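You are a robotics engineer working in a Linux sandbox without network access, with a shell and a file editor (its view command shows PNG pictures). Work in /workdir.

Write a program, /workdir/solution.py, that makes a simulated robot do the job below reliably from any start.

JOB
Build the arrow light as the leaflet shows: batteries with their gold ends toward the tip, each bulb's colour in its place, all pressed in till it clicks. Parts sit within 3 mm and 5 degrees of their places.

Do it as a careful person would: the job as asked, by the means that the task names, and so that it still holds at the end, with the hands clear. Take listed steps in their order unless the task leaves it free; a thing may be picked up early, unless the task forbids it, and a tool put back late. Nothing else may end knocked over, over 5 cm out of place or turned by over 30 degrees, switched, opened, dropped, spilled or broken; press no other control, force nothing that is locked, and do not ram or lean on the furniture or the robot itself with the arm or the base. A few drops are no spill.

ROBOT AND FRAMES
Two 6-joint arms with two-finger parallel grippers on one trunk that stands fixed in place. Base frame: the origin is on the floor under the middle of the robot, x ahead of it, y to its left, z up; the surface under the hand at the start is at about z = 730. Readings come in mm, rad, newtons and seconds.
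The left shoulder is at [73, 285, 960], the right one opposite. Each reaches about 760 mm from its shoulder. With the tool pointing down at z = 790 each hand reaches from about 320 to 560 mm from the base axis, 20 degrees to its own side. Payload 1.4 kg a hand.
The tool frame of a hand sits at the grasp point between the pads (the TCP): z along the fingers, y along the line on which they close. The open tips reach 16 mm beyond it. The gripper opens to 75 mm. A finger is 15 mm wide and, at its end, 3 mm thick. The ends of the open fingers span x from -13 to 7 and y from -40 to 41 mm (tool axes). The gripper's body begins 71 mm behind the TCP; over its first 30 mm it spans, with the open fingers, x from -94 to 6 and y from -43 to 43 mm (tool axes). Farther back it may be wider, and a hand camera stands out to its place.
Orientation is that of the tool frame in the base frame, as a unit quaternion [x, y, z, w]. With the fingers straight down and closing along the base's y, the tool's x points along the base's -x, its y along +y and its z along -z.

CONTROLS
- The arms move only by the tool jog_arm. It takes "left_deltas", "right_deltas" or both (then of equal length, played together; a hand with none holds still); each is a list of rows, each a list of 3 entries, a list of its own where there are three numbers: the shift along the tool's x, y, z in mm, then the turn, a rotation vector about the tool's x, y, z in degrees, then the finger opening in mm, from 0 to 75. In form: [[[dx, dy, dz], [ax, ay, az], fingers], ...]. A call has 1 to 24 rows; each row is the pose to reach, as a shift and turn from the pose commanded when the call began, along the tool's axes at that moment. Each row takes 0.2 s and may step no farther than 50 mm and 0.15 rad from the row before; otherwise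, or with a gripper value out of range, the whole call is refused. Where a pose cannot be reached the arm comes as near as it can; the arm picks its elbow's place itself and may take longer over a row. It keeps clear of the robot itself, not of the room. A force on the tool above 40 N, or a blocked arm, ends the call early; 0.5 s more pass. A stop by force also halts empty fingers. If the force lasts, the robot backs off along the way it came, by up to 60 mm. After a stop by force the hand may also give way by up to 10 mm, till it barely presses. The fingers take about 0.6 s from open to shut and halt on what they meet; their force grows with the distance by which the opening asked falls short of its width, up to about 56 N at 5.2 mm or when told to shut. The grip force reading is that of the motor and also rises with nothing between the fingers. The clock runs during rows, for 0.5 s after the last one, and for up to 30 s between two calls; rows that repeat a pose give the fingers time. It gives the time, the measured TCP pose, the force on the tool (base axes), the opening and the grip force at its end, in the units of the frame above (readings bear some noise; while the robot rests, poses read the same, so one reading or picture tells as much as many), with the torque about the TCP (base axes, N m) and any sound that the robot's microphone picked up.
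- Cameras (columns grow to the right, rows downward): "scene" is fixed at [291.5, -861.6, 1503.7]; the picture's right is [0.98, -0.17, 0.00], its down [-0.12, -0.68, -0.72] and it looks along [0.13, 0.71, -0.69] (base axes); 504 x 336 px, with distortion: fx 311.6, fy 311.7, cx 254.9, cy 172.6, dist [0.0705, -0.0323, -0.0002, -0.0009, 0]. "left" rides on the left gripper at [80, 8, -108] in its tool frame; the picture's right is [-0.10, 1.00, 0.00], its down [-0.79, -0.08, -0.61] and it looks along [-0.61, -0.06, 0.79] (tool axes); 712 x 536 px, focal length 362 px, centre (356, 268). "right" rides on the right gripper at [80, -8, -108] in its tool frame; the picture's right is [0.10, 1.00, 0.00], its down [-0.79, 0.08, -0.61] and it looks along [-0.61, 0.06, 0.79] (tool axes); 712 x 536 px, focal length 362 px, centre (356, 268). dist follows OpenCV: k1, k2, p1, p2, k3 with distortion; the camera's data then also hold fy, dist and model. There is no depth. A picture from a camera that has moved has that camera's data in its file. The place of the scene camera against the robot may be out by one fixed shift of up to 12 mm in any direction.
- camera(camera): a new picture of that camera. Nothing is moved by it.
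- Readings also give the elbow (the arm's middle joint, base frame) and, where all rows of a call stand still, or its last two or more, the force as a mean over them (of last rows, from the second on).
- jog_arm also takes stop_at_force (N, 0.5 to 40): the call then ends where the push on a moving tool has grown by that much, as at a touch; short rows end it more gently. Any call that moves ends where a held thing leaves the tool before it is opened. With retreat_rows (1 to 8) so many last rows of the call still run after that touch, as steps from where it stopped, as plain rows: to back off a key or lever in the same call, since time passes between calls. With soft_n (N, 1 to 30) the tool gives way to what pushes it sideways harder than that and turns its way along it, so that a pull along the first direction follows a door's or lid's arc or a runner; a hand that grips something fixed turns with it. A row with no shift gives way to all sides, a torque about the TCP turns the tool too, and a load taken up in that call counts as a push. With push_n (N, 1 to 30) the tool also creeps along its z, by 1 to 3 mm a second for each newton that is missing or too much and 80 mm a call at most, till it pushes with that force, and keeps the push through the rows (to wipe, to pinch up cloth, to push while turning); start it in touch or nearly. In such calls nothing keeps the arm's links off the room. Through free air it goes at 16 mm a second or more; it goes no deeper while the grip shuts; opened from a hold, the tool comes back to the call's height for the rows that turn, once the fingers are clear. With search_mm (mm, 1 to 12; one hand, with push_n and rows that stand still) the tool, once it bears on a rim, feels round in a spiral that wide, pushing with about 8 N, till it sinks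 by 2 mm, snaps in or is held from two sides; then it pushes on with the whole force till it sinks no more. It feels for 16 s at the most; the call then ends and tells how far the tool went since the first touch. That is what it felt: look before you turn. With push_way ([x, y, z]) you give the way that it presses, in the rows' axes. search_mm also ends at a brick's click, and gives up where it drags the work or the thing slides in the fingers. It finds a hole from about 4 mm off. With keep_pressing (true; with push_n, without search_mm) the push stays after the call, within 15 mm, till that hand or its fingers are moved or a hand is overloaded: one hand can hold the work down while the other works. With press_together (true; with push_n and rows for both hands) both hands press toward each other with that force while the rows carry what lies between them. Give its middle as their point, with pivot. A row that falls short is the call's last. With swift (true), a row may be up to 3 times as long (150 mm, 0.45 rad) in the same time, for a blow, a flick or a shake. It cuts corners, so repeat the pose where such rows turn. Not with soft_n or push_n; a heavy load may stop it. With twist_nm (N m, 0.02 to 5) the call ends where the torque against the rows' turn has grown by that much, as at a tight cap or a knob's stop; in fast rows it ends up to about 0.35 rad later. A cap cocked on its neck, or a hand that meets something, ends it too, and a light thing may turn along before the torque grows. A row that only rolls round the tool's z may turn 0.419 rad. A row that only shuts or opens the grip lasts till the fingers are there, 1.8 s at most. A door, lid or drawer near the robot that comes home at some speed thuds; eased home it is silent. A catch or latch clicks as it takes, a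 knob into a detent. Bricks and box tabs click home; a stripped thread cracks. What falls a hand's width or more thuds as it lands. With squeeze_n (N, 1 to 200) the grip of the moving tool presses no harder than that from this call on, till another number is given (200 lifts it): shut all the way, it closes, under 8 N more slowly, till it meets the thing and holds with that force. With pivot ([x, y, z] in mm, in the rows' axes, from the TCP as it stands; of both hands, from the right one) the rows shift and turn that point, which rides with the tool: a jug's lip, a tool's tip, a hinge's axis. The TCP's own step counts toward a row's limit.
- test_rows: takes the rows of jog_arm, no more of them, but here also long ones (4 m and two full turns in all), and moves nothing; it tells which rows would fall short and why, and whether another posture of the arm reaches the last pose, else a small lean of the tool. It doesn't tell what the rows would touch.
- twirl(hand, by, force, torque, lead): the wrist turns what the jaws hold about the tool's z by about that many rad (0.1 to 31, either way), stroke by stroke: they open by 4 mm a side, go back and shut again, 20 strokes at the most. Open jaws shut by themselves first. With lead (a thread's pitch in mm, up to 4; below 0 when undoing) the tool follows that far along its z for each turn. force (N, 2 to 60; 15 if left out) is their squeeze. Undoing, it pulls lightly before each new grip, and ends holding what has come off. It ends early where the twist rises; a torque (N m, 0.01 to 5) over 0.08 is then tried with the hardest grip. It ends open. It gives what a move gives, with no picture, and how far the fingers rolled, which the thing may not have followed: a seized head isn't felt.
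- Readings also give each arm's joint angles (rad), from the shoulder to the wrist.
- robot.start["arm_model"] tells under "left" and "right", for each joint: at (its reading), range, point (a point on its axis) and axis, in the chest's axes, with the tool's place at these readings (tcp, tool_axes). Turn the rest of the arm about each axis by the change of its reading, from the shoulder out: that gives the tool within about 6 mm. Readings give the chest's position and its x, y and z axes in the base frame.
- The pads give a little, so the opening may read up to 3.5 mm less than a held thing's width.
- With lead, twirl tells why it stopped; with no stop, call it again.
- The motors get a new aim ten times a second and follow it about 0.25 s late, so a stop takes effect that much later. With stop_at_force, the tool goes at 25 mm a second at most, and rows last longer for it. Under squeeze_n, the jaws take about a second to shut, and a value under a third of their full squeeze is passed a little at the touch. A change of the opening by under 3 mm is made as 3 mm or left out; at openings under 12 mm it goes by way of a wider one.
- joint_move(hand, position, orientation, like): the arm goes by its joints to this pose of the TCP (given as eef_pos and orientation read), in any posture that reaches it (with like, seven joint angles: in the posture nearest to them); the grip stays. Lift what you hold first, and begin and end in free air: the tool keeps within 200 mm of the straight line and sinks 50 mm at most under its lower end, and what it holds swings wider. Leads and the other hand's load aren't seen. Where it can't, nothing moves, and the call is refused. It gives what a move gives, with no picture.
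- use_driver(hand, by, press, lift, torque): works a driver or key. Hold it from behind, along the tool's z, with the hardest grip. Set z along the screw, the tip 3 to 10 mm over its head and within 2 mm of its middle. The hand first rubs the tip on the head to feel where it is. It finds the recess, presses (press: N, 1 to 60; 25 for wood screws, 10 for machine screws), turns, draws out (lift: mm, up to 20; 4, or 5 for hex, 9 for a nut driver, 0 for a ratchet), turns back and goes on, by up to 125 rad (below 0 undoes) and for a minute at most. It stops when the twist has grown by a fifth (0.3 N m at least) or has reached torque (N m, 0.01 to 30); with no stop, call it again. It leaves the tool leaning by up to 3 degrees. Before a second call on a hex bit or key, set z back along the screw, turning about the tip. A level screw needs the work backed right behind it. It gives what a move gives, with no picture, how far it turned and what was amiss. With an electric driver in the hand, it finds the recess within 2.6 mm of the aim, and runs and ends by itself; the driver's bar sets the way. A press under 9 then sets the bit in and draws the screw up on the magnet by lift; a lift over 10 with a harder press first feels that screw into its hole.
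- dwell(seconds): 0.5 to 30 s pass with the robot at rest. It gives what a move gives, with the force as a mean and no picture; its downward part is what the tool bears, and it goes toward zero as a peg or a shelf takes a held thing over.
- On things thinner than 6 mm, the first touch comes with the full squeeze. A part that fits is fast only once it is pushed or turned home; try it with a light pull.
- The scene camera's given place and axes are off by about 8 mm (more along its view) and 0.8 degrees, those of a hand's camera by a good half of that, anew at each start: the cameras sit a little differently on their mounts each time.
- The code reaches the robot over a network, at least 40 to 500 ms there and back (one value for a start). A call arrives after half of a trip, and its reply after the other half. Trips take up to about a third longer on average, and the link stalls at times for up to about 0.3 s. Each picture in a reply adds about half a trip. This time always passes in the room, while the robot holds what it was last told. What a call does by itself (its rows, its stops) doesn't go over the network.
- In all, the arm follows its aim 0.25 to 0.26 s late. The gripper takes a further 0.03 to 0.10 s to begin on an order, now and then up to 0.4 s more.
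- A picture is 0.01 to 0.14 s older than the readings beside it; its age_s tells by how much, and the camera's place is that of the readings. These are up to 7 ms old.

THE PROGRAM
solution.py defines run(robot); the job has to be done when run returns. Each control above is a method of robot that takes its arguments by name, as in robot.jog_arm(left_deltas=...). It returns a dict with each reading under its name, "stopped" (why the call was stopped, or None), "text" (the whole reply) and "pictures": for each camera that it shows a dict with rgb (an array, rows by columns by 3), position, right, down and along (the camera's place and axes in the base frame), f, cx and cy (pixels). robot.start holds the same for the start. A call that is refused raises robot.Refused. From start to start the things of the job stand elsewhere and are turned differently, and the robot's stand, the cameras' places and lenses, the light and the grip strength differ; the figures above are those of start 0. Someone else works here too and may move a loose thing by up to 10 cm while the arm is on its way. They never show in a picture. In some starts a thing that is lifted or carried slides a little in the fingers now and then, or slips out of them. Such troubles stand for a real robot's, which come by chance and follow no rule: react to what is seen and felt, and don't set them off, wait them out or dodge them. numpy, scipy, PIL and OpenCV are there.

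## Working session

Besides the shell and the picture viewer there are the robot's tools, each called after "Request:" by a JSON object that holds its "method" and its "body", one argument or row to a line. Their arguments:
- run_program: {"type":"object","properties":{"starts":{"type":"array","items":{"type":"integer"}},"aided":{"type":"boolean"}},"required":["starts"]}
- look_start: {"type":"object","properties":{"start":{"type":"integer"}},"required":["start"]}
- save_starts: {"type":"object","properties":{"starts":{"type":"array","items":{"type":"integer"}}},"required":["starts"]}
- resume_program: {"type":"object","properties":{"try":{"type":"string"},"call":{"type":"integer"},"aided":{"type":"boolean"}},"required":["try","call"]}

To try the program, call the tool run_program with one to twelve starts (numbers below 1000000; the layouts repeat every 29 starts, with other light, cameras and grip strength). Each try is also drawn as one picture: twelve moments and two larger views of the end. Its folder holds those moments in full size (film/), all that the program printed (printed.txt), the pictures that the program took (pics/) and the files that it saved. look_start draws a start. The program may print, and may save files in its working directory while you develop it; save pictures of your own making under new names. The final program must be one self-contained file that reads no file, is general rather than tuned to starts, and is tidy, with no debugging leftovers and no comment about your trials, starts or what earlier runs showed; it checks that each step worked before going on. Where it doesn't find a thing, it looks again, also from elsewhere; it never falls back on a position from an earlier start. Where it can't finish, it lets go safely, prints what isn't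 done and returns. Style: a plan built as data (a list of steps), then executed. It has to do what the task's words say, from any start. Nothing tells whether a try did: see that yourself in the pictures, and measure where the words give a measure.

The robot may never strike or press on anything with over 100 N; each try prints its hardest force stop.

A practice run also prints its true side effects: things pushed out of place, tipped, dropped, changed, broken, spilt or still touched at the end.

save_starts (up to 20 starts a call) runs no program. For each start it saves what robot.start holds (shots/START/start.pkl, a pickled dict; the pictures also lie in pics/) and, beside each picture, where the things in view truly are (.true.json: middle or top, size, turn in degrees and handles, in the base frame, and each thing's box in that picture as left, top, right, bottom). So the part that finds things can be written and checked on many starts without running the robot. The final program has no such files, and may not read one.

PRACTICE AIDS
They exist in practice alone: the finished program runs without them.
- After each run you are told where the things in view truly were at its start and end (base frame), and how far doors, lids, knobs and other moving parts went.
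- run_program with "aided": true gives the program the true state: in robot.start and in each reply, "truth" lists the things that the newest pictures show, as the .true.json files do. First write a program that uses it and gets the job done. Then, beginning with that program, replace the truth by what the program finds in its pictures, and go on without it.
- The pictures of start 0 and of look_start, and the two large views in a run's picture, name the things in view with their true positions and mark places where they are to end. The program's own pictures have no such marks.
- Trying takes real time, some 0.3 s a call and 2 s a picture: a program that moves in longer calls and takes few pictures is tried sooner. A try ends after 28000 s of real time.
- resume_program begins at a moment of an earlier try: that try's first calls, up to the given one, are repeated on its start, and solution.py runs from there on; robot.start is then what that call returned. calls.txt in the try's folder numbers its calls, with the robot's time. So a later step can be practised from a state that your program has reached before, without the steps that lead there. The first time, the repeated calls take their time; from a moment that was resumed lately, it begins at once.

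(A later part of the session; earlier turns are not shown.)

```bash
cd /workdir; cat tr.sh; ./tr.sh 30 12 0 999 'reach|height_over|look ' | cut -c1-190
```

```text
#!/bin/bash
# run start from to [filter]
awk -v a=$3 -v b=$4 '$1+0>=a && $1+0<=b && $1 ~ /^[0-9]+$/' runs/$(printf %03d $1)_start$2/trace.txt | grep -v -E "${5:-XXXX}" | sed -E "s/\['attempt.*, ('[^']*', '[^']*')\]/\1/; s/the commanded pose.*//; s/  +/ /g" | cut -c1-175
 67 0 ======== 1 battery at the tail cpu 1
 78 173 inspect battery [ 534.8 -326. 745.8] ax[0.83, -0.55, 0.0] flat=True s41 err[ 0.8 0. -0.2]
 82 184 close_on right battery [ 536. -326.6 745.5] ax[0.83, -0.55, -0.0] flat=True s41 err[ 2. -0.6 -0.5] tool [ 533.4 -324.9 757.8] lean5 roll0 yaw-34 cost 3.2 hold (0, 0, 0
 86 194 close_on width 13.0 G [-0.6 -0. 12.3] z[-1.0, 0.0, 0.1] x[0.1, -0.0, 1.0]
 87 194 feel w13.0 [ 0.5 0.3 12.4] z[-0.98, -0.01, 0.18] x[0.18, -0.01, 0.98] err[ 2. -0.8 -0.4]
 91 204 feel w13.0 [ 0.7 0.5 12.3] z[-0.98, 0.01, 0.19] x[0.19, -0.0, 0.98] err[ 0.9 -0.1 -2. ]
 91 204 lower [292.8 -91. 769.2] lean11 roll0 yaw72
 93 210 lower h-0.5 off[1.3 1.1] F[0.2 0.6 2.3] search False
 94 210 feel w13.0 [ 0.9 0.6 12.1] z[-0.98, 0.02, 0.19] x[0.19, -0.0, 0.98] err[ 0. 0.1 -2.1]
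 94 210 miss [ 0.1 0.3 -1.2] turn [-0.1 0. 0.8]
 97 216 press_home hard False
 100 220 shows True err[-0.2 -1.2 -6. ]
 105 228 # heard: snap
 107 232 press_home clicked True
 110 236 shows True err[ 0.5 -1.4 0. ]
 110 236 ======== 2 battery in the middle cpu 5
 114 246 inspect battery [ 627.4 -220.4 751.7] ax[-0.93, 0.1, 0.35] flat=False s30 err[-1.6 1.6 7.7]
 117 252 close_on right battery [ 625.7 -220.8 749. ] ax[-0.95, 0.07, 0.31] flat=False s30 err[-3.3 1.2 5. ] tool [ 619.5 -220.3 756.4] lean28 roll0 yaw-5 cost 1.4 hold (0, 0,
 123 265 close_on width 13.0 G [-1.4 0. 10.5] z[0.69, 0.0, -0.72] x[0.72, 0.03, 0.69]
 124 265 feel w13.0 [-0.5 -0.5 11.3] z[0.7, -0.01, -0.71] x[0.71, 0.03, 0.7] err[-2.7 -1.5 5.9]
 124 265 set_aside 
 127 272 feel w13.0 [-1. -0.4 11.7] z[0.7, -0.0, -0.71] x[0.71, 0.03, 0.7] err[ 0.8 -6.5 1.9]
 132 283 set_aside battery [ 310. -290. 737.] ax[-0.17, -0.98, 0.0] flat=False s1000
 135 287 inspect battery [ 309.4 -284.9 736.4] ax[-0.2, -0.98, -0.0] flat=True s32 err[ 0.4 -0.9 -0.6]
 140 302 close_on right battery [ 310.1 -286.4 735.9] ax[-0.19, -0.98, -0.0] flat=True s32 err[ 1.1 -2.4 -1.1] tool [ 310.5 -284.5 746.9] lean0 roll0 yaw-101 cost 2.2 hold (0,
 144 312 close_on width 13.0 G [-2.1 0. 11.8] z[-1.0, -0.0, 0.0] x[0.0, 0.0, 1.0]
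 145 312 feel w13.0 [-1.8 0.4 11. ] z[-1.0, -0.01, 0.0] x[0.0, -0.0, 1.0] err[ 0.5 -1.3 -0.4]
 149 323 feel w13.0 [-1.7 0.4 10.7] z[-1.0, -0.0, 0.01] x[0.01, -0.0, 1.0] err[-0.3 0.1 -1.5]
 149 323 lower [310.1 -35.6 767.7] lean0 roll0 yaw72
 151 329 lower h-0.1 off[1. 0.6] F[ 0.9 -0.5 2.3] search False
 152 329 feel w13.0 [ 0.9 0.7 10.1] z[-1.0, 0.02, -0.04] x[-0.04, -0.0, 1.0] err[-1.2 -2.4 -0.2]
 152 329 miss [-1.4 -1.3 -0.2] turn [ 2.7 -0.9 1.6]
 155 335 press_home hard False
 158 338 shows True err[ 0.1 -1. -6. ]
 162 346 # heard: snap
 164 349 press_home clicked True
 167 352 shows True err[ 0.4 -1. 0. ]
 167 352 ======== 3 face cpu 10
 174 368 inspect face [495.3 406.1 751.6] ax[-0.08, -1.0, -0.0] flat=False s373 err[2.2 0.1 0.6] dyaw-0.5
 178 380 close_on left face [492.8 407.4 751.6] ax[-0.07, -1.0, 0.0] flat=False s373 err[-0.2 1.5 0.6] dyaw-0.0 tool [439.9 419.2 774.5] lean0 roll-0 yaw86 cost 1.3 hold (-10,
 183 392 close_on width 2.5 G [ 7.5 -53.5 22.3] z[-0.0, -0.0, -1.0] x[1.0, 0.0, -0.0]
 184 392 feel w2.5 [ 6.4 -53.4 23.1] z[-0.0, -0.01, -1.0] x[1.0, 0.0, -0.0] err[-0.5 0.6 3.5] dyaw0.6
 195 416 feel w2.5 [ 6.4 -53.4 23.1] z[-0.01, -0.01, -1.0] x[1.0, 0.0, -0.01] err[ 0.2 -0.9 0.1] dyaw-0.2
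 195 416 lower [370.6 -23.4 786.6] lean0 roll-1 yaw-108
 196 421 lower h9.5 off[-0.3 -0.9] F[0.3 1.7 5.4] search False
 197 421 feel w2.5 [ 6.5 -53.4 23. ] z[-0.0, -0.01, -1.0] x[1.0, 0.01, -0.0] err[-0.6 -0.6 1.1] dyaw0.4
 197 421 miss [ 1. -1.9 9.3] turn [ 0. 0.1 -0.5]
 197 421 lower [369.2 -21. 786.5] lean0 roll-1 yaw-107
 198 425 lower h9.1 off[ 0.4 -0.6] F[ 0.7 -0.8 3.7] search False
 199 425 feel w2.5 [ 6.2 -53.7 22.6] z[-0.0, 0.01, -1.0] x[1.0, 0.01, -0.0] err[-0.1 -1.1 0.1] dyaw-0.2
 199 425 miss [0.3 0.5 7.9] turn [ 0. 0.9 -0.1]
 199 425 lower [368.9 -21.7 786. ] lean0 roll-1 yaw-107
 201 431 lower h2.1 off[1.8 0.4] F[-2.6 2.6 0.6] search False
 202 431 feel w2.5 [ 6.5 -53.5 23.4] z[-0.01, -0.0, -1.0] x[1.0, 0.01, -0.01] err[-0.1 -1. -0.1] dyaw-0.0
 202 431 miss [ 0.3 -0.5 -0.4] turn [-0. 0.1 -0. ]
 208 441 shows True err[-0. -0.9 0. ] dyaw-0.0
 208 441 ======== 4 knob cpu 15
 211 448 inspect knob [415.5 541.2 749.8] ax[0.0, -0.01, 1.0] flat=True s36 err[-0.5 1.2 0.8]
 215 456 close_on left knob [413.6 541.3 750.6] ax[0.01, -0.0, 1.0] flat=True s36 err[-2.4 1.3 1.6] tool [411.8 540.3 759.6] lean0 roll0 yaw30 cost 0.8 hold (0, 0, 0) 21
 219 466 close_on width 20.9 G [-2.7 -0. 8.7] z[-0.01, -0.0, -1.0] x[0.01, -1.0, -0.0]
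 220 466 feel w20.9 [-3.4 -0. 10. ] z[-0.02, 0.01, -1.0] x[0.02, -1.0, -0.01] err[-2.3 0.6 3.2]
 223 472 feel w20.9 [-3.1 0.1 9.6] z[-0.02, 0.01, -1.0] x[0.04, -1.0, -0.01] err[-0.3 -1.6 0.8]
 223 472 lower [334.9 47.8 788.5] lean1 roll1 yaw20
 225 478 lower h2.3 off[0.3 0.6] F[0.7 0.1 4.2] search False
 226 478 feel w20.9 [-2.9 0.1 9.4] z[-0.02, 0.01, -1.0] x[0.06, -1.0, -0.01] err[-1.2 -0.5 0.5]
 226 478 miss [-2.2 -0.7 1.8] turn [0.7 0.9 0. ]
 229 485 press_home hard False
 232 488 shows True err[-0.6 -0.1 -2. ]
 237 497 # heard: snap
 239 501 press_home clicked True
 242 504 shows True err[-1.1 -0.1 0. ]
 242 504 ======== 5 plaque cpu 19
 249 517 inspect plaque [ 632.1 -306.7 745.9] ax[-0.51, -0.86, 0.07] flat=False s94 err[2.1 1.3 1.9] dyaw0.6
 252 523 close_on right plaque [ 629.4 -308.5 744.3] ax[-0.52, -0.85, 0.08] flat=False s94 err[-0.6 -0.5 0.3] dyaw-0.2 tool [ 619.5 -325.2 755.8] lean-20 roll-2 yaw-125 cost 4
 257 534 close_on width 27.4 G [13.3 -0. 17.7] z[0.42, -0.0, -0.91] x[-0.91, 0.0, -0.42]
 258 534 feel w27.4 [14.6 0.1 18. ] z[0.39, 0.01, -0.92] x[-0.92, 0.01, -0.39] err[-0.3 0. 0.3] dyaw0.5
 258 534 set_aside 
 262 548 feel w27.4 [14.5 0.1 18.1] z[0.39, 0.05, -0.92] x[-0.92, 0.0, -0.39] err[-0.5 -0.3 0.8] dyaw0.4
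 267 558 set_aside plaque [ 310. -370. 737.] ax[0.17, 0.98, 0.0] flat=False s1000
 270 561 inspect plaque [ 307.6 -369.5 737.3] ax[0.19, 0.98, -0.01] flat=True s100 err[-0.4 -0.5 0.3] dyaw0.0
 273 565 close_on right plaque [ 307.9 -368.8 737.2] ax[0.19, 0.98, 0.0] flat=True s100 err[-0.1 0.2 0.2] dyaw0.1 tool [ 304.1 -388.5 747.2] lean0 roll-0 yaw79 cost 2.6 hold (
 277 575 close_on width 27.4 G [-20.2 -0. 10.3] z[0.0, 0.0, -1.0] x[-1.0, -0.0, -0.0]
 278 575 feel w27.4 [-21.2 -0.1 9.2] z[-0.01, 0.01, -1.0] x[-1.0, -0.02, 0.01] err[-0.6 -1. 2.3] dyaw0.2
 281 580 feel w27.4 [-21.1 -0.2 9.1] z[-0.01, 0.02, -1.0] x[-1.0, -0.01, 0.01] err[-1.1 0.3 0.9] dyaw0.1
 281 580 lower [294.7 -81.5 785. ] lean0 roll1 yaw73
 282 585 lower h8.5 off[-0.5 0.6] F[-0.4 0.8 8.3] search False
 283 585 feel w27.4 [-21. -0.2 9. ] z[-0.01, 0.01, -1.0] x[-1.0, -0.01, 0.01] err[-0.6 -0.2 0.9] dyaw0.8
 283 585 miss [-1.8 0.4 6.9] turn [0.2 0.2 0.5]
 283 585 lower [296.1 -81.2 784.8] lean0 roll1 yaw72
 285 590 lower h2.5 off[0.2 0.3] F[-1.3 0.3 4.6] search False
 286 590 feel w27.4 [-21.1 -0.1 9. ] z[-0.01, 0.01, -1.0] x[-1.0, -0.01, 0.01] err[-1.5 0.3 0.2] dyaw-0.3
 286 590 miss [0.4 0. 1.2] turn [ 0.3 0.7 -0.4]
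 289 597 press_home hard False
 292 600 shows True err[-1. -0.6 -1. ] dyaw0.2
 297 609 # heard: snap
 299 612 press_home clicked True
 302 616 shows True err[-0.9 -0.7 0. ] dyaw0.3
```

Request:
{"method": "run_program", "body": {
  "starts": [0,6,7,10,14,17,21,23],
  "aided": true
}}

```text
start 0: the program ran to its end; ended at 1324 s after 604 calls; force stops 0; side effects: none; picture: runs/031_start0/film.png
truly, at the start (base frame, mm): arrow light case middle [418.0, -65.0, 754.0], turned -168.0 degrees; teal arrow face middle [526.0, 248.0, 760.0], turned -87.0 degrees; white party plaque middle [588.0, -533.0, 746.0], turned 26.0 degrees; black switch knob middle [432.0, 371.0, 749.0], turned -87.0 degrees; blue and gold battery middle [611.0, -339.0, 746.0], turned -54.0 degrees; blue and gold battery middle [383.0, -378.0, 742.0], turned -156.0 degrees; red push-in bulb middle [502.0, -550.0, 743.0], turned -61.0 degrees; yellow push-in bulb middle [435.0, -253.0, 752.0], turned -40.0 degrees; blue push-in bulb middle [371.0, -494.0, 741.0], turned 141.0 degrees; red push-in bulb middle [344.0, -481.0, 741.0], turned 77.0 degrees; yellow push-in bulb middle [379.0, -301.0, 741.0], turned -150.0 degrees; blue push-in bulb middle [604.0, -397.0, 750.0], turned -24.0 degrees; red push-in bulb middle [580.0, -155.0, 741.0], turned 61.0 degrees; yellow push-in bulb middle [503.0, -250.0, 750.0], turned 63.0 degrees; blue push-in bulb middle [513.0, -441.0, 750.0], turned 43.0 degrees; arrow face board middle [526.0, 250.0, 740.0], turned -87.0 degrees
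truly, at the end (base frame, mm): arrow light case middle [418.0, -65.0, 754.0], turned -168.0 degrees; teal arrow face middle [418.0, -66.0, 773.0], turned -168.0 degrees; white party plaque middle [481.0, -52.0, 775.0], turned -168.0 degrees; black switch knob middle [366.0, -77.0, 778.0], turned -153.0 degrees; red push-in bulb middle [518.0, -13.0, 781.0], turned -133.0 degrees; yellow push-in bulb middle [435.0, -253.0, 752.0], turned -41.0 degrees; blue push-in bulb middle [372.0, -498.0, 741.0], turned -167.0 degrees; red push-in bulb middle [280.0, -363.0, 741.0], turned -136.0 degrees; yellow push-in bulb middle [379.0, -301.0, 741.0], turned -150.0 degrees; blue push-in bulb middle [604.0, -397.0, 750.0], turned -25.0 degrees; red push-in bulb middle [580.0, -155.0, 741.0], turned 61.0 degrees; yellow push-in bulb middle [503.0, -249.0, 750.0], turned 71.0 degrees; blue push-in bulb middle [513.0, -441.0, 750.0], turned 44.0 degrees; yellow birthday t-shirt middle [300.0, 519.0, 758.0], its own corners (two of the hem, then the upper outer ends) [[237.0, 537.0, 732.0], [266.0, 450.0, 732.0], [296.0, 423.0, 731.0], [256.0, 601.0, 731.0]], the middle of its top edge [400.0, 498.0, 732.0], 20% lying open; bulb board middle [510.0, -395.0, 741.0], turned -90.0 degrees; arrow face board middle [526.0, 250.0, 740.0], turned -87.0 degrees
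plaque: the plaque cannot go in as it is held
red bulb at the tail: the red bulb at the tail is not in its place
red bulb at the tail: no way to take the red
red bulb at the tail: the red cannot go in as it is held
red bulb at the tail: the red cannot go in as it is held
red bulb at the tail: the red cannot go in as it is held
red bulb at the tail: the red cannot go in as it is held
red bulb at the tail: the red cannot go in as it is held
red bulb at the tail: the red cannot go in as it is held
red bulb at the tail: the red cannot go in as it is held
red bulb at the tail: the red cannot go in as it is held
GAVE UP red bulb at the tail
clicked 4 clock 1323.5 cpu 88

start 6: the program ran to its end; ended at 2783 s after 1373 calls; force stops 1, the hardest at 40 N; side effects: none; picture: runs/031_start6/film.png
truly, at the start (base frame, mm): arrow light case middle [462.0, -81.0, 754.0], turned -10.0 degrees; teal arrow face middle [486.0, 252.0, 760.0], turned -99.0 degrees; white party plaque middle [540.0, -480.0, 746.0], turned -90.0 degrees; black switch knob middle [420.0, 392.0, 749.0], turned -99.0 degrees; blue and gold battery middle [617.0, -356.0, 746.0], turned -170.0 degrees; blue and gold battery middle [560.0, -271.0, 746.0], turned 135.0 degrees; red push-in bulb middle [608.0, -289.0, 750.0], turned -168.0 degrees; yellow push-in bulb middle [471.0, -539.0, 750.0], turned -139.0 degrees; blue push-in bulb middle [415.0, -581.0, 741.0], turned -74.0 degrees; red push-in bulb middle [420.0, -212.0, 743.0], turned 35.0 degrees; yellow push-in bulb middle [599.0, -417.0, 750.0], turned -2.0 degrees; blue push-in bulb middle [334.0, -384.0, 741.0], turned 21.0 degrees; red push-in bulb middle [710.0, -457.0, 741.0], turned 72.0 degrees; yellow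 push-in bulb middle [359.0, -454.0, 741.0], turned 178.0 degrees; blue push-in bulb middle [581.0, -483.0, 750.0], turned 110.0 degrees; arrow face board middle [487.0, 255.0, 740.0], turned -99.0 degrees
truly, at the end (base frame, mm): arrow light case middle [372.0, -5.0, 754.0], turned -35.0 degrees; teal arrow face middle [373.0, -4.0, 773.0], turned -35.0 degrees; white party plaque middle [320.0, 33.0, 775.0], turned -35.0 degrees; black switch knob middle [415.0, -35.0, 778.0], turned 161.0 degrees; red push-in bulb middle [379.0, 31.0, 781.0], turned -111.0 degrees; yellow push-in bulb middle [458.0, -66.0, 781.0], turned -154.0 degrees; blue push-in bulb middle [308.0, -282.0, 741.0], turned -156.0 degrees; red push-in bulb middle [260.0, 35.0, 781.0], turned 39.0 degrees; yellow push-in bulb middle [300.0, 6.0, 781.0], turned -145.0 degrees; blue push-in bulb middle [341.0, -23.0, 781.0], turned 30.0 degrees; red push-in bulb middle [382.0, -76.0, 781.0], turned -126.0 degrees; yellow push-in bulb middle [339.0, 59.0, 781.0], turned 111.0 degrees; blue push-in bulb middle [298.0, 88.0, 781.0], turned 28.0 degrees; yellow birthday t-shirt middle [300.0, 519.0, 758.0], its own corners (two of the hem, then the upper outer ends) [[237.0, 537.0, 732.0], [266.0, 450.0, 732.0], [296.0, 423.0, 731.0], [256.0, 601.0, 731.0]], the middle of its top edge [400.0, 498.0, 732.0], 20% lying open; bulb board middle [513.0, -392.0, 741.0], turned -93.0 degrees; arrow face board middle [487.0, 255.0, 740.0], turned -99.0 degrees
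blue bulb at the tail: the blue does not line up
blue bulb at the tail: the blue does not line up
blue bulb at the tail: the blue does not line up
blue bulb at the tail: the blue does not line up
blue bulb at the tail: the blue does not line up
blue bulb at the tail: the blue does not line up
blue bulb at the tail: the blue does not line up
blue bulb at the tail: the blue does not line up
blue bulb on the wing: the fingers did not get down round the blue
blue bulb on the wing: the fingers did not get down round the blue
blue bulb on the wing: the fingers did not get down round the blue
blue bulb on the wing: the fingers did not get down round the blue
blue bulb on the wing: the fingers did not get down round the blue
blue bulb on the wing: the fingers did not get down round the blue
blue bulb on the wing: the fingers did not get down round the blue
blue bulb on the wing: the fingers did not get down round the blue
blue bulb on the wing: the fingers did not get down round the blue
blue bulb on the wing: the fingers did not get down round the blue
GAVE UP blue bulb on the wing
clicked 12 clock 2783.1 cpu 121

start 7: the program ran to its end; ended at 1737 s after 1022 calls; force stops 0; side effects: none; picture: runs/031_start7/film.png
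truly, at the start (base frame, mm): arrow light case middle [500.0, 180.0, 754.0], turned -90.0 degrees; teal arrow face middle [490.0, 493.0, 760.0], turned -86.0 degrees; white party plaque middle [543.0, -231.0, 746.0], turned -89.0 degrees; black switch knob middle [393.0, 614.0, 749.0], turned -86.0 degrees; blue and gold battery middle [665.0, -86.0, 737.0], turned 43.0 degrees; blue and gold battery middle [571.0, 20.0, 737.0], turned 177.0 degrees; red push-in bulb middle [424.0, -334.0, 741.0], turned -81.0 degrees; yellow push-in bulb middle [472.0, 35.0, 741.0], turned 71.0 degrees; blue push-in bulb middle [485.0, -229.0, 762.0], turned -89.0 degrees; red push-in bulb middle [484.0, -119.0, 762.0], turned -89.0 degrees; yellow push-in bulb middle [593.0, -113.0, 750.0], turned -155.0 degrees; blue push-in bulb middle [399.0, -111.0, 750.0], turned 118.0 degrees; red push-in bulb middle [591.0, -209.0, 750.0], turned -61.0 degrees; yellow push-in bulb middle [387.0, -40.0, 743.0], turned -129.0 degrees; blue push-in bulb middle [585.0, -271.0, 750.0], turned 151.0 degrees; bulb board middle [512.0, -146.0, 741.0], turned -89.0 degrees
truly, at the end (base frame, mm): arrow light case middle [295.0, 39.0, 754.0], turned 84.0 degrees; teal arrow face middle [295.0, 40.0, 773.0], turned 84.0 degrees; white party plaque middle [288.0, -24.0, 775.0], turned 84.0 degrees; black switch knob middle [301.0, 91.0, 778.0], turned -158.0 degrees; yellow push-in bulb middle [321.0, -29.0, 781.0], turned 114.0 degrees; blue push-in bulb middle [250.0, -71.0, 781.0], turned -53.0 degrees; red push-in bulb middle [261.0, 28.0, 781.0], turned -46.0 degrees; blue push-in bulb middle [280.0, -239.0, 741.0], turned 167.0 degrees; red push-in bulb middle [315.0, -79.0, 781.0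], turned -130.0 degrees; yellow push-in bulb middle [307.0, 144.0, 781.0], turned -144.0 degrees; blue push-in bulb middle [303.0, -340.0, 741.0], turned -170.0 degrees; arrow face board middle [490.0, 495.0, 740.0], turned -86.0 degrees; yellow birthday t-shirt middle [300.0, 769.0, 758.0], its own corners (two of the hem, then the upper outer ends) [[237.0, 787.0, 732.0], [266.0, 700.0, 732.0], [296.0, 673.0, 731.0], [256.0, 851.0, 731.0]], the middle of its top edge [400.0, 748.0, 732.0], 20% lying open
battery at the tail: the battery cannot go in as it is held
battery at the tail: the battery cannot go in as it is held
plaque: the plaque cannot go in as it is held
red bulb at the tail: the fingers did not get down round the red
red bulb at the tail: the red cannot go in as it is held
red bulb at the tail: the red cannot go in as it is held
red bulb at the tail: the fingers did not get down round the red
blue bulb at the tail: the blue cannot go in as it is held
blue bulb at the neck: the fingers did not get down round the blue
blue bulb at the neck: the fingers did not get down round the blue
blue bulb at the neck: the fingers did not get down round the blue
blue bulb at the neck: the fingers did not get down round the blue
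blue bulb at the neck: the fingers did not get down round the blue
blue bulb at the neck: the fingers did not get down round the blue
blue bulb at the neck: the fingers did not get down round the blue
blue bulb at the neck: the fingers did not get down round the blue
blue bulb at the neck: the fingers did not get down round the blue
blue bulb at the neck: the fingers did not get down round the blue
GAVE UP blue bulb at the neck
clicked 11 clock 1737.3 cpu 136

start 10: the program ran to its end; ended at 1917 s after 1210 calls; force stops 1, the hardest at 40 N; side effects: none; picture: runs/031_start10/film.png
truly, at the start (base frame, mm): arrow light case middle [556.0, -63.0, 754.0], turned -91.0 degrees; teal arrow face middle [533.0, 246.0, 760.0], turned -90.0 degrees; white party plaque middle [652.0, -395.0, 746.0], turned -109.0 degrees; black switch knob middle [523.0, 419.0, 740.0], turned 88.0 degrees; blue and gold battery middle [563.0, -404.0, 746.0], turned -179.0 degrees; blue and gold battery middle [433.0, -493.0, 737.0], turned 72.0 degrees; red push-in bulb middle [565.0, -472.0, 750.0], turned -127.0 degrees; yellow push-in bulb middle [553.0, -526.0, 750.0], turned 176.0 degrees; blue push-in bulb middle [639.0, -501.0, 750.0], turned -110.0 degrees; red push-in bulb middle [532.0, -368.0, 762.0], turned -90.0 degrees; yellow push-in bulb middle [419.0, -248.0, 741.0], turned 179.0 degrees; blue push-in bulb middle [480.0, -340.0, 762.0], turned -90.0 degrees; red push-in bulb middle [515.0, -272.0, 750.0], turned 19.0 degrees; yellow push-in bulb middle [633.0, -577.0, 741.0], turned -62.0 degrees; blue push-in bulb middle [648.0, -250.0, 750.0], turned -10.0 degrees; bulb board middle [560.0, -395.0, 741.0], turned -90.0 degrees
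truly, at the end (base frame, mm): arrow light case middle [371.0, 24.0, 754.0], turned -49.0 degrees; teal arrow face middle [371.0, 23.0, 773.0], turned -49.0 degrees; white party plaque middle [328.0, 71.0, 775.0], turned -48.0 degrees; black switch knob middle [406.0, -15.0, 778.0], turned 32.0 degrees; red push-in bulb middle [270.0, 88.0, 781.0], turned 179.0 degrees; yellow push-in bulb middle [353.0, 94.0, 781.0], turned -159.0 degrees; blue push-in bulb middle [337.0, 13.0, 781.0], turned -165.0 degrees; red push-in bulb middle [386.0, 57.0, 781.0], turned 3.0 degrees; yellow push-in bulb middle [304.0, 50.0, 781.0], turned -61.0 degrees; blue push-in bulb middle [320.0, 132.0, 781.0], turned -86.0 degrees; red push-in bulb middle [365.0, -48.0, 781.0], turned -115.0 degrees; yellow push-in bulb middle [441.0, -55.0, 781.0], turned 49.0 degrees; blue push-in bulb middle [702.0, -169.0, 741.0], turned 150.0 degrees; yellow birthday t-shirt middle [350.0, 519.0, 758.0], its own corners (two of the hem, then the upper outer ends) [[287.0, 537.0, 732.0], [316.0, 450.0, 732.0], [346.0, 423.0, 731.0], [306.0, 601.0, 731.0]], the middle of its top edge [450.0, 498.0, 732.0], 20% lying open; bulb board middle [560.0, -396.0, 741.0], turned -90.0 degrees; arrow face board middle [533.0, 249.0, 740.0], turned -90.0 degrees
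battery at the tail: the battery does not lie right
blue bulb on the wing: no blue is to be seen
blue bulb on the wing: no blue is to be seen
GAVE UP blue bulb on the wing
clicked 12 clock 1916.6 cpu 167

start 14: the program ran to its end; ended at 2102 s after 1221 calls; force stops 0; side effects: none; picture: runs/031_start14/film.png
truly, at the start (base frame, mm): arrow light case middle [547.0, 41.0, 754.0], turned -88.0 degrees; teal arrow face middle [560.0, 352.0, 760.0], turned -90.0 degrees; white party plaque middle [641.0, -329.0, 746.0], turned 178.0 degrees; black switch knob middle [472.0, 480.0, 749.0], turned -90.0 degrees; blue and gold battery middle [554.0, -469.0, 737.0], turned -39.0 degrees; blue and gold battery middle [634.0, -258.0, 746.0], turned 142.0 degrees; red push-in bulb middle [438.0, -447.0, 741.0], turned -113.0 degrees; yellow push-in bulb middle [521.0, -155.0, 750.0], turned -47.0 degrees; blue push-in bulb middle [554.0, -375.0, 752.0], turned 167.0 degrees; red push-in bulb middle [701.0, -353.0, 741.0], turned -24.0 degrees; yellow push-in bulb middle [722.0, -217.0, 743.0], turned 174.0 degrees; blue push-in bulb middle [448.0, -269.0, 750.0], turned 154.0 degrees; red push-in bulb middle [418.0, -99.0, 741.0], turned -30.0 degrees; yellow push-in bulb middle [643.0, -450.0, 743.0], turned -30.0 degrees; blue push-in bulb middle [480.0, -350.0, 762.0], turned -90.0 degrees; arrow face board middle [560.0, 355.0, 740.0], turned -90.0 degrees
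truly, at the end (base frame, mm): arrow light case middle [366.0, 42.0, 754.0], turned -36.0 degrees; teal arrow face middle [366.0, 42.0, 773.0], turned -36.0 degrees; white party plaque middle [314.0, 80.0, 775.0], turned -36.0 degrees; black switch knob middle [408.0, 11.0, 778.0], turned -94.0 degrees; red push-in bulb middle [373.0, 77.0, 781.0], turned 128.0 degrees; yellow push-in bulb middle [333.0, 106.0, 781.0], turned -146.0 degrees; blue push-in bulb middle [436.0, 55.0, 781.0], turned 42.0 degrees; red push-in bulb middle [254.0, 82.0, 781.0], turned 70.0 degrees; yellow push-in bulb middle [451.0, -20.0, 781.0], turned -84.0 degrees; blue push-in bulb middle [335.0, 24.0, 781.0], turned -161.0 degrees; red push-in bulb middle [375.0, -29.0, 781.0], turned 67.0 degrees; yellow push-in bulb middle [294.0, 53.0, 781.0], turned -124.0 degrees; blue push-in bulb middle [293.0, 136.0, 781.0], turned -88.0 degrees; yellow birthday t-shirt middle [350.0, 619.0, 758.0], its own corners (two of the hem, then the upper outer ends) [[287.0, 637.0, 732.0], [316.0, 550.0, 732.0], [346.0, 523.0, 731.0], [306.0, 701.0, 731.0]], the middle of its top edge [450.0, 598.0, 732.0], 20% lying open; arrow face board middle [560.0, 355.0, 740.0], turned -90.0 degrees; bulb board middle [560.0, -295.0, 741.0], turned -90.0 degrees
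battery at the tail: the battery cannot go in as it is held
red bulb at the neck: the fingers did not get down round the red
blue bulb at the tail: the blue does not line up
blue bulb at the tail: the blue does not line up
blue bulb at the tail: the blue does not line up
blue bulb at the tail: the blue does not line up
blue bulb at the tail: the blue does not line up
blue bulb at the tail: the fingers did not get down round the blue
clicked 13 clock 2102.0 cpu 129

start 17: the program ran to its end; ended at 2359 s after 1278 calls; force stops 0; side effects: none; picture: runs/031_start17/film.png
truly, at the start (base frame, mm): arrow light case middle [415.0, 78.0, 754.0], turned -5.0 degrees; teal arrow face middle [482.0, 382.0, 760.0], turned -99.0 degrees; white party plaque middle [396.0, -403.0, 744.0], turned -92.0 degrees; black switch knob middle [415.0, 521.0, 749.0], turned -99.0 degrees; blue and gold battery middle [515.0, -150.0, 746.0], turned -92.0 degrees; blue and gold battery middle [389.0, -140.0, 743.0], turned -163.0 degrees; red push-in bulb middle [447.0, -403.0, 743.0], turned -133.0 degrees; yellow push-in bulb middle [565.0, -462.0, 741.0], turned 53.0 degrees; blue push-in bulb middle [598.0, -151.0, 750.0], turned -143.0 degrees; red push-in bulb middle [481.0, -220.0, 762.0], turned -91.0 degrees; yellow push-in bulb middle [597.0, -237.0, 752.0], turned -157.0 degrees; blue push-in bulb middle [632.0, -365.0, 745.0], turned 1.0 degrees; red push-in bulb middle [558.0, -284.0, 751.0], turned 149.0 degrees; yellow push-in bulb middle [324.0, -195.0, 741.0], turned -22.0 degrees; blue push-in bulb middle [371.0, -288.0, 741.0], turned -153.0 degrees; arrow face board middle [483.0, 384.0, 740.0], turned -99.0 degrees
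truly, at the end (base frame, mm): arrow light case middle [369.0, 18.0, 754.0], turned -36.0 degrees; teal arrow face middle [369.0, 19.0, 773.0], turned -36.0 degrees; white party plaque middle [317.0, 57.0, 775.0], turned -37.0 degrees; black switch knob middle [411.0, -13.0, 778.0], turned -98.0 degrees; red push-in bulb middle [257.0, 59.0, 781.0], turned -156.0 degrees; yellow push-in bulb middle [336.0, 83.0, 781.0], turned 33.0 degrees; blue push-in bulb middle [306.0, -415.0, 741.0], turned 166.0 degrees; red push-in bulb middle [377.0, 54.0, 781.0], turned -124.0 degrees; yellow push-in bulb middle [297.0, 29.0, 781.0], turned -121.0 degrees; blue push-in bulb middle [646.0, -283.0, 741.0], turned 49.0 degrees; red push-in bulb middle [378.0, -53.0, 781.0], turned -136.0 degrees; yellow push-in bulb middle [454.0, -44.0, 781.0], turned -120.0 degrees; blue push-in bulb middle [371.0, -288.0, 741.0], turned -153.0 degrees; yellow birthday t-shirt middle [300.0, 669.0, 758.0], its own corners (two of the hem, then the upper outer ends) [[237.0, 687.0, 732.0], [266.0, 600.0, 732.0], [296.0, 573.0, 731.0], [256.0, 751.0, 731.0]], the middle of its top edge [400.0, 648.0, 732.0], 20% lying open; arrow face board middle [483.0, 384.0, 740.0], turned -99.0 degrees; bulb board middle [509.0, -248.0, 741.0], turned -91.0 degrees
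battery at the tail: the battery cannot go in as it is held
plaque: stopped in row 8 (right hand): the held thing left the tool; the commanded pose is now the measured one
yellow bulb right of the plaque: the fingers did not get down round the yellow
yellow bulb at the tip: the fingers did not get down round the yellow
yellow bulb at the tip: the fingers did not get down round the yellow
yellow bulb at the tip: the fingers did not get down round the yellow
blue bulb at the tail: the blue does not line up
blue bulb at the tail: the blue does not line up
blue bulb at the tail: the blue does not line up
blue bulb at the tail: the blue does not line up
blue bulb at the tail: the blue does not line up
blue bulb at the tail: the blue does not line up
blue bulb at the tail: the blue does not line up
blue bulb at the tail: the blue cannot go in as it is held
blue bulb at the tail: the blue does not line up
blue bulb at the tail: the blue does not line up
GAVE UP blue bulb at the tail
clicked 10 clock 2359.3 cpu 123

start 21: the program ran to its end; ended at 594 s after 311 calls; force stops 0; side effects: none; picture: runs/031_start21/film.png
truly, at the start (base frame, mm): arrow light case middle [482.0, 10.0, 754.0], turned -173.0 degrees; teal arrow face middle [571.0, 313.0, 760.0], turned -86.0 degrees; white party plaque middle [590.0, -430.0, 746.0], turned -90.0 degrees; black switch knob middle [476.0, 434.0, 749.0], turned -86.0 degrees; blue and gold battery middle [642.0, -388.0, 746.0], turned 97.0 degrees; blue and gold battery middle [590.0, -340.0, 750.0], turned 97.0 degrees; red push-in bulb middle [556.0, -504.0, 743.0], turned -53.0 degrees; yellow push-in bulb middle [540.0, -204.0, 750.0], turned -29.0 degrees; blue push-in bulb middle [732.0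, -430.0, 741.0], turned -139.0 degrees; red push-in bulb middle [429.0, -365.0, 741.0], turned -149.0 degrees; yellow push-in bulb middle [647.0, -296.0, 750.0], turned -14.0 degrees; blue push-in bulb middle [480.0, -290.0, 762.0], turned -90.0 degrees; red push-in bulb middle [440.0, -509.0, 741.0], turned -94.0 degrees; yellow push-in bulb middle [651.0, -129.0, 743.0], turned -164.0 degrees; blue push-in bulb middle [480.0, -400.0, 762.0], turned -90.0 degrees
truly, at the end (base frame, mm): arrow light case middle [403.0, -42.0, 754.0], turned 120.0 degrees; teal arrow face middle [571.0, 313.0, 760.0], turned -86.0 degrees; white party plaque middle [588.0, -430.0, 746.0], turned -90.0 degrees; black switch knob middle [476.0, 434.0, 749.0], turned -86.0 degrees; blue and gold battery middle [449.0, -123.0, 751.0], turned 120.0 degrees; blue and gold battery middle [588.0, -341.0, 750.0], turned 95.0 degrees; red push-in bulb middle [556.0, -504.0, 743.0], turned -53.0 degrees; yellow push-in bulb middle [541.0, -202.0, 750.0], turned -17.0 degrees; blue push-in bulb middle [732.0, -430.0, 741.0], turned -139.0 degrees; red push-in bulb middle [429.0, -365.0, 741.0], turned -149.0 degrees; yellow push-in bulb middle [647.0, -295.0, 750.0], turned -16.0 degrees; blue push-in bulb middle [478.0, -290.0, 762.0], turned -90.0 degrees; red push-in bulb middle [440.0, -509.0, 741.0], turned -94.0 degrees; yellow push-in bulb middle [651.0, -129.0, 743.0], turned -164.0 degrees; blue push-in bulb middle [478.0, -400.0, 762.0], turned -90.0 degrees; yellow birthday t-shirt middle [350.0, 569.0, 758.0], its own corners (two of the hem, then the upper outer ends) [[287.0, 587.0, 732.0], [316.0, 500.0, 732.0], [346.0, 473.0, 731.0], [306.0, 651.0, 731.0]], the middle of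 its top edge [450.0, 548.0, 732.0], 20% lying open
battery at the tail: the fingers did not get down round the battery
battery at the tail: the fingers did not get down round the battery
battery at the tail: the battery is not in the fingers
battery in the middle: the fingers did not get down round the battery
battery in the middle: the fingers did not get down round the battery
battery in the middle: the battery is not in the fingers
battery in the middle: the battery is not in the fingers
battery in the middle: the battery is not in the fingers
battery in the middle: the battery is not in the fingers
battery in the middle: the battery is not in the fingers
battery in the middle: the battery is not in the fingers
battery in the middle: the battery is not in the fingers
battery in the middle: the battery is not in the fingers
GAVE UP battery in the middle
clicked 1 clock 594.4 cpu 68

start 23: the program ran to its end; ended at 2475 s after 1516 calls; force stops 0; side effects: none; picture: runs/031_start23/film.png
truly, at the start (base frame, mm): arrow light case middle [462.0, 93.0, 754.0], turned -159.0 degrees; teal arrow face middle [501.0, 430.0, 760.0], turned -79.0 degrees; white party plaque middle [540.0, -330.0, 746.0], turned -90.0 degrees; black switch knob middle [390.0, 538.0, 749.0], turned -79.0 degrees; blue and gold battery middle [506.0, -174.0, 746.0], turned -145.0 degrees; blue and gold battery middle [612.0, -379.0, 746.0], turned -179.0 degrees; red push-in bulb middle [430.0, -355.0, 762.0], turned -90.0 degrees; yellow push-in bulb middle [472.0, -117.0, 750.0], turned 43.0 degrees; blue push-in bulb middle [377.0, -200.0, 741.0], turned 131.0 degrees; red push-in bulb middle [333.0, -151.0, 741.0], turned 39.0 degrees; yellow push-in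 bulb middle [600.0, -249.0, 750.0], turned 95.0 degrees; blue push-in bulb middle [438.0, -438.0, 741.0], turned -44.0 degrees; red push-in bulb middle [580.0, -159.0, 750.0], turned 102.0 degrees; yellow push-in bulb middle [622.0, -58.0, 741.0], turned 21.0 degrees; blue push-in bulb middle [584.0, -321.0, 750.0], turned -180.0 degrees; arrow face board middle [501.0, 432.0, 740.0], turned -79.0 degrees
truly, at the end (base frame, mm): arrow light case middle [342.0, 63.0, 754.0], turned 132.0 degrees; teal arrow face middle [343.0, 63.0, 773.0], turned 132.0 degrees; white party plaque middle [386.0, 15.0, 775.0], turned 132.0 degrees; black switch knob middle [307.0, 102.0, 778.0], turned -86.0 degrees; red push-in bulb middle [444.0, 0.0, 781.0], turned -99.0 degrees; yellow push-in bulb middle [361.0, -7.0, 781.0], turned -84.0 degrees; blue push-in bulb middle [373.0, -200.0, 741.0], turned 117.0 degrees; red push-in bulb middle [327.0, 30.0, 781.0], turned -62.0 degrees; yellow push-in bulb middle [410.0, 37.0, 781.0], turned -114.0 degrees; blue push-in bulb middle [438.0, -438.0, 741.0], turned -44.0 degrees; red push-in bulb middle [347.0, 134.0, 781.0], turned -172.0 degrees; yellow push-in bulb middle [371.0, 7.0, 806.0], turned 107.0 degrees; blue push-in bulb middle [585.0, -319.0, 750.0], turned 176.0 degrees; yellow birthday t-shirt middle [300.0, 669.0, 758.0], its own corners (two of the hem, then the upper outer ends) [[237.0, 687.0, 732.0], [266.0, 600.0, 732.0], [296.0, 573.0, 731.0], [256.0, 751.0, 731.0]], the middle of its top edge [400.0, 648.0, 732.0], 20% lying open; arrow face board middle [501.0, 432.0, 740.0], turned -79.0 degrees; bulb board middle [508.0, -247.0, 741.0], turned -87.0 degrees
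yellow bulb left of the plaque: the yellow bulb left of the plaque does not click
yellow bulb left of the plaque: the yellow is not where it was
yellow bulb left of the plaque: the yellow does not go in
yellow bulb left of the plaque: the yellow does not go in
yellow bulb left of the plaque: the yellow is not where it was
yellow bulb at the tip: no yellow is to be seen
yellow bulb at the tip: no yellow is to be seen
GAVE UP yellow bulb at the tip
clicked 9 clock 2474.6 cpu 183
```

```bash
cd /workdir; awk '{if($2>m)m=$2}END{print m}' /tmp/mem.log; tail -3 /tmp/mem.log; sed -n '20p;40p;60p' /tmp/mem.log; for s in 0 6 7 10 14 17 21 23; do ls -l --time-style=+%T runs/031_start$s/trace.txt | awk '{print $6,$7}'; done; ./tr.sh 31 0 250 470 'reach|height_over|look ' | head -120
```

```text
1520
07:15:13 451 0.07 0.11 0.09 1/130 8206
07:16:13 346 0.07 0.10 0.09 2/128 8213
07:17:13 327 0.02 0.08 0.08 2/127 8228
05:38:09 1277 0.50 0.54 0.59 3/160 7524
05:58:10 1217 0.32 0.40 0.50 1/156 7666
06:18:11 1130 0.33 0.34 0.41 1/151 7802
06:06:28 runs/031_start0/trace.txt
06:59:47 runs/031_start6/trace.txt
06:28:12 runs/031_start7/trace.txt
06:31:48 runs/031_start10/trace.txt
06:41:09 runs/031_start14/trace.txt
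06:47:18 runs/031_start17/trace.txt
05:41:25 runs/031_start21/trace.txt
07:15:40 runs/031_start23/trace.txt
 251 569 close_on width 27.5 G [0. 0. 9.7] z[-0.46, 0.0, -0.89] x[-0.89, 0.0, 0.46]
 252 569 feel w27.5 [ 0.4 -0.1 10.6] z[-0.47, 0.01, -0.88] x[-0.88, -0.03, 0.47] err[-4.2 -1.8 6. ] dyaw-0.4
 252 569 set_aside 
 255 578 feel w27.3 [ 0.3 -0. 10.5] z[-0.47, 0.0, -0.88] x[-0.88, -0.02, 0.47] err[-0.9 1.5 0.5] dyaw0.3
 260 590 set_aside plaque [ 280. -250. 737.] ax[-0.17, 0.98, 0.0] flat=False s1000
 263 594 inspect plaque [ 279.6 -249.4 736.9] ax[-0.2, 0.98, -0.0] flat=True s94 err[-2.4 2.6 -0.1] dyaw-0.6
 267 605 close_on right plaque [ 279.7 -253.2 736.6] ax[-0.2, 0.98, -0.01] flat=True s94 err[-2.3 -1.2 -0.4] dyaw-0.7 tool [ 275.8 -233.6 746.5] lean0 roll0 yaw-79 cost 2.6 ho
 273 619 close_on width 27.3 G [-21. 0. 9.8] z[0.01, -0.0, -1.0] x[1.0, -0.0, 0.01]
 274 619 feel w27.3 [-21.2 0.3 9.3] z[0.0, 0.0, -1.0] x[1.0, -0.02, 0.0] err[-2. 0. 2.6] dyaw-0.7
 277 626 feel w27.3 [-20.3 -0. 9.7] z[-0.05, 0.0, -1.0] x[1.0, -0.0, -0.05] err[-1.8 0.9 1.5] dyaw-0.9
 277 626 FAILED the plaque cannot go in as it is held 'put_in:2164', 'line_up:2117'
 277 626 recover held True width 27.3
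 278 630 set_aside 
 281 636 feel w27.3 [-21.5 0. 15.7] z[-0.18, -0.0, -0.98] x[0.98, -0.0, -0.18] err[-1.2 2.8 -0.1] dyaw-0.1
 285 646 set_aside plaque [ 280. -250. 737.] ax[0.17, -0.98, 0.0] flat=False s1000
 288 650 inspect plaque [ 278. -247.9 737. ] ax[0.17, -0.99, 0.0] flat=True s99 err[-2. 2.1 -0. ] dyaw-0.2
 291 654 close_on right plaque [ 278.9 -248.8 736.8] ax[0.17, -0.99, -0.0] flat=True s99 err[-1.1 1.2 -0.2] dyaw-0.4 tool [ 282.3 -268.6 746.8] lean0 roll-0 yaw100 cost 2.6 ho
 295 665 close_on width 27.0 G [-18.8 0. 9.8] z[-0.0, 0.0, -1.0] x[1.0, -0.0, -0.0]
 296 665 feel w27.0 [-17.3 0. 13.9] z[-0.06, -0.0, -1.0] x[1.0, -0.0, -0.06] err[-1. 1.2 2.7] dyaw-0.3
 299 672 feel w27.0 [-16.9 0. 13.5] z[-0.07, -0.01, -1.0] x[1.0, -0.0, -0.07] err[-1.7 1.1 0.2] dyaw-0.4
 299 672 lower [461.9 -54. 788.4] lean4 roll-0 yaw12
 301 678 lower h1.6 off[ 0.3 -0.1] F[-1.1 -1.1 5. ] search False
 302 678 feel w27.0 [-16.5 -0. 13. ] z[-0.07, -0.0, -1.0] x[1.0, 0.0, -0.07] err[-2.7 1.3 1.1] dyaw-0.7
 302 678 miss [ 0. -0. 1.1] turn [-0. 0.7 0.2]
 305 686 press_home hard False
 308 690 shows True err[-2.2 1.2 -1. ] dyaw0.2
 316 705 # heard: snap
 318 709 press_home clicked True
 321 714 shows True err[-1.9 0.9 0. ] dyaw0.2
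 321 714 ======== 6 red bulb at the tail cpu 60
 325 723 inspect red [ 487.9 -557.1 742.1] ax[-0.81, -0.57, -0.11] flat=False s35 err[-5.8 -1.9 0.1]
 329 735 close_on right red [ 491.2 -553.9 743.6] ax[-0.8, -0.59, -0.1] flat=False s35 err[-2.6 1.4 1.5] tool [ 489.2 -558.4 751.4] lean20 roll0 yaw66 cost 4.8 hold (0, 0, 0) 
 335 749 close_on width 27.8 G [-2. 0. 10.4] z[0.84, 0.5, -0.2] x[0.25, -0.02, 0.97]
 336 749 feel w27.8 [-1.5 0.4 11.2] z[0.85, 0.49, -0.21] x[0.25, -0.01, 0.97] err[-3.1 1.9 1.1]
 336 749 set_aside 
 340 760 feel w27.8 [-1.4 0.1 11.4] z[0.85, 0.48, -0.21] x[0.24, 0.0, 0.97] err[-1.8 -0.2 -0.5]
 344 770 set_aside red [ 280. -370. 742.9] ax[0.48, 0.84, 0.26] flat=False s1000
 347 774 inspect red [ 276.2 -367.6 742.4] ax[0.39, 0.88, 0.26] flat=True s33 err[-2.4 0.4 -0.9]
 351 786 close_on right red [ 275.6 -367.3 743.2] ax[0.41, 0.87, 0.26] flat=True s33 err[-3.1 0.8 -0.1] tool [ 276. -366.4 749.5] lean-28 roll0 yaw65 cost 3.8 hold (0, 0, 0) 2
 357 800 close_on width 24.1 G [-0.5 0. 6.8] z[-0.74, -0.01, -0.68] x[-0.68, 0.01, 0.74]
 358 800 feel w24.1 [0.4 0.2 7.9] z[-0.74, 0.0, -0.67] x[-0.67, 0.03, 0.74] err[-2.8 0.2 0.3]
 361 808 feel w24.1 [ 1.2 -0. 6.4] z[-0.73, -0.0, -0.68] x[-0.68, 0.03, 0.73] err[-0.7 3. -0.9]
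 363 811 feel w24.1 [1.2 0.1 6.4] z[-0.72, 0.0, -0.69] x[-0.69, 0.05, 0.72] err[-1.9 0.8 0.1]
 363 811 lower [520.3 -12.5 795.8] lean46 roll0 yaw81
 365 818 lower h0.8 off[0.3 2.2] F[ 0. -1.2 5.8] search False
 366 818 feel w24.1 [-1.3 0.3 9.3] z[-0.44, -0.03, -0.9] x[-0.9, 0.02, 0.44] err[-0.9 8.6 -0.1]
 366 818 miss [ 0.9 15.1 2. ] turn [20.5 -0.8 0. ]
 370 827 feel w24.1 [-0.3 -0.1 9.7] z[-0.74, -0.02, -0.67] x[-0.67, 0.1, 0.74] err[-0.7 3.1 -2. ]
 372 832 feel w24.1 [ 0.3 -0.1 8.2] z[-0.74, -0.01, -0.67] x[-0.67, 0.13, 0.73] err[-1.6 2.4 -0.9]
 372 832 lower [519.2 -14.8 796.2] lean48 roll-1 yaw77
 374 839 lower h8.9 off[4.4 2.8] F[-1.8 -1.2 4.6] search False
 375 839 feel w24.1 [ 1.1 -0.1 6.6] z[-0.75, -0.0, -0.66] x[-0.65, 0.17, 0.74] err[-1.9 1.5 -4.6]
 375 839 miss [ 5.5 -1.6 9.9] turn [ 0.2 -1.2 0. ]
 375 839 lower [514.7 -13.8 795.7] lean48 roll-1 yaw77
 376 845 lower h11.1 off[ 2.4 -0. ] F[ 0.2 -0.1 2.5] search False
 377 845 feel w24.1 [ 1.6 -0.1 5.8] z[-0.76, -0.0, -0.65] x[-0.64, 0.17, 0.75] err[-1.4 1.1 -0.9]
 377 845 miss [ 0.3 -5.6 13.7] turn [-0.9 -0.7 0. ]
 377 845 lower [516.6 -9.2 795.6] lean48 roll-1 yaw77
 379 852 lower h0.7 off[ 2.4 -0.5] F[ 0.7 -0.5 2.1] search False
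 380 852 feel w24.1 [-4.1 0.4 12.5] z[-0.5, -0.09, -0.86] x[-0.86, 0.16, 0.49] err[-0. 12.8 0. ]
 380 852 miss [ 1.3 17.4 1.7] turn [18.5 -0.3 0. ]
 383 860 feel w24.1 [-2.1 0.2 12.1] z[-0.51, -0.05, -0.86] x[-0.85, 0.16, 0.5] err[-1.8 10. -3.7]
 383 860 lower [518.5 -15.2 799.8] lean31 roll-3 yaw83
 385 866 lower h6.6 off[ 0.5 -0.4] F[-1.3 -1.8 6.2] search False
 386 866 feel w24.1 [-1.6 0.1 11.1] z[-0.52, -0.05, -0.85] x[-0.85, 0.16, 0.51] err[-0.7 9.2 -3.8]
 386 866 miss [-0.7 -2.2 6.6] turn [-0.7 0.4 0. ]
 389 874 press_home hard False
 395 884 shows False err[ 1. 7.5 -1.5]
 398 889 shows False err[ 0. 7.4 -1.5]
 401 894 shows False err[ 0.6 6.7 -1.5]
 405 905 shows False err[ 0.5 5. -1.5]
 405 905 disown red bulb at the tail
 405 905 FAILED the red bulb at the tail is not in its place 'press_home:2235', 'confirm:2205'
 405 905 recover held False width 12.2
 408 910 inspect red [531.8 -0.6 781.3] ax[0.61, 0.75, 0.27] flat=False s27 err[ 3.3 3.7 -3.2]
 408 910 neighbour_in_the_way red [531.8 -0.6 781.3] ax[0.61, 0.75, 0.27] flat=False s27
 408 910 FAILED no way to take the red 'new:2358', 'neighbour_in_the_way:2034'
 408 910 recover held False width 12.2
 411 921 inspect red [ 332.1 -478.4 741.8] ax[-0.95, 0.17, 0.26] flat=True s41 err[-3.4 1.1 -1.5]
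 414 929 close_on right red [ 332.6 -479.1 743.1] ax[-0.95, 0.15, 0.26] flat=True s41 err[-2.8 0.6 -0.3] tool [ 330.8 -478.2 749.1] lean0 roll0 yaw-24 cost 1.6 hold (0, 0, 0) 
 420 943 close_on width 25.5 G [-1.6 0. 6.8] z[0.93, -0.25, -0.27] x[0.26, -0.07, 0.96]
 421 943 feel w25.5 [-1.3 -0.2 5.1] z[0.93, -0.23, -0.28] x[0.26, -0.09, 0.96] err[-4.8 0.8 3.1]
 421 943 set_aside 
 425 954 feel w25.5 [-1.3 -0.1 5.1] z[0.93, -0.22, -0.28] x[0.26, -0.11, 0.96] err[-1.4 2.8 0.7]
 430 965 set_aside red [ 280. -250. 742.9] ax[0.17, -0.95, 0.26] flat=False s1000
 433 970 inspect red [ 280. -246. 742.5] ax[0.18, -0.95, 0.26] flat=True s38 err[-1.6 4.5 -0.9]
 437 982 close_on right red [ 279.3 -249. 743.8] ax[0.18, -0.95, 0.26] flat=True s38 err[-2.3 1.6 0.4] tool [ 279.8 -251.7 751.5] lean-34 roll0 yaw-79 cost 9.5 hold (0, 0, 0) 
 442 995 close_on width 24.6 G [-2.4 -0. 7.9] z[-0.65, 0.01, -0.76] x[-0.76, -0.01, 0.65]
 443 995 feel w24.6 [-3.2 0.2 7.3] z[-0.64, 0.01, -0.77] x[-0.77, -0.02, 0.64] err[-1.7 0.8 1.2]
 447 1004 feel w24.6 [-2.8 0. 6.2] z[-0.64, 0.0, -0.77] x[-0.77, -0.02, 0.64] err[ 0.9 2.5 -0.4]
 447 1004 FAILED the red cannot go in as it is held 'put_in:2164', 'line_up:2117'
 447 1004 recover held True width 24.6
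 448 1008 set_aside 
 452 1018 feel w24.6 [-2.9 0. 6.8] z[-0.63, 0.0, -0.78] x[-0.78, 0.0, 0.63] err[-2.9 0.4 1.1]
 456 1028 set_aside red [ 280. -250. 742.9] ax[0.17, -0.95, 0.26] flat=False s1000
 459 1032 inspect red [ 280.1 -248.6 742.6] ax[0.19, -0.95, 0.26] flat=True s41 err[-3.6 1.9 -0.7]
 462 1037 close_on right red [ 280.5 -249.6 743.7] ax[0.19, -0.95, 0.26] flat=True s41 err[-3.2 1. 0.4] tool [ 280.8 -251.2 749.8] lean-34 roll0 yaw-79 cost 8.5 hold (0, 0, 0)
 469 1053 close_on width 24.4 G [-2.6 0. 5.9] z[-0.65, 0.0, -0.76] x[-0.76, 0.0, 0.65]
 470 1053 feel w24.4 [-3.4 0.2 5.6] z[-0.64, -0.0, -0.77] x[-0.77, 0.01, 0.64] err[-2.4 1.4 0.3]
 470 1053 FAILED the red cannot go in as it is held 'put_in:2164', 'line_up:2117'
 470 1053 recover held True width 24.4
```

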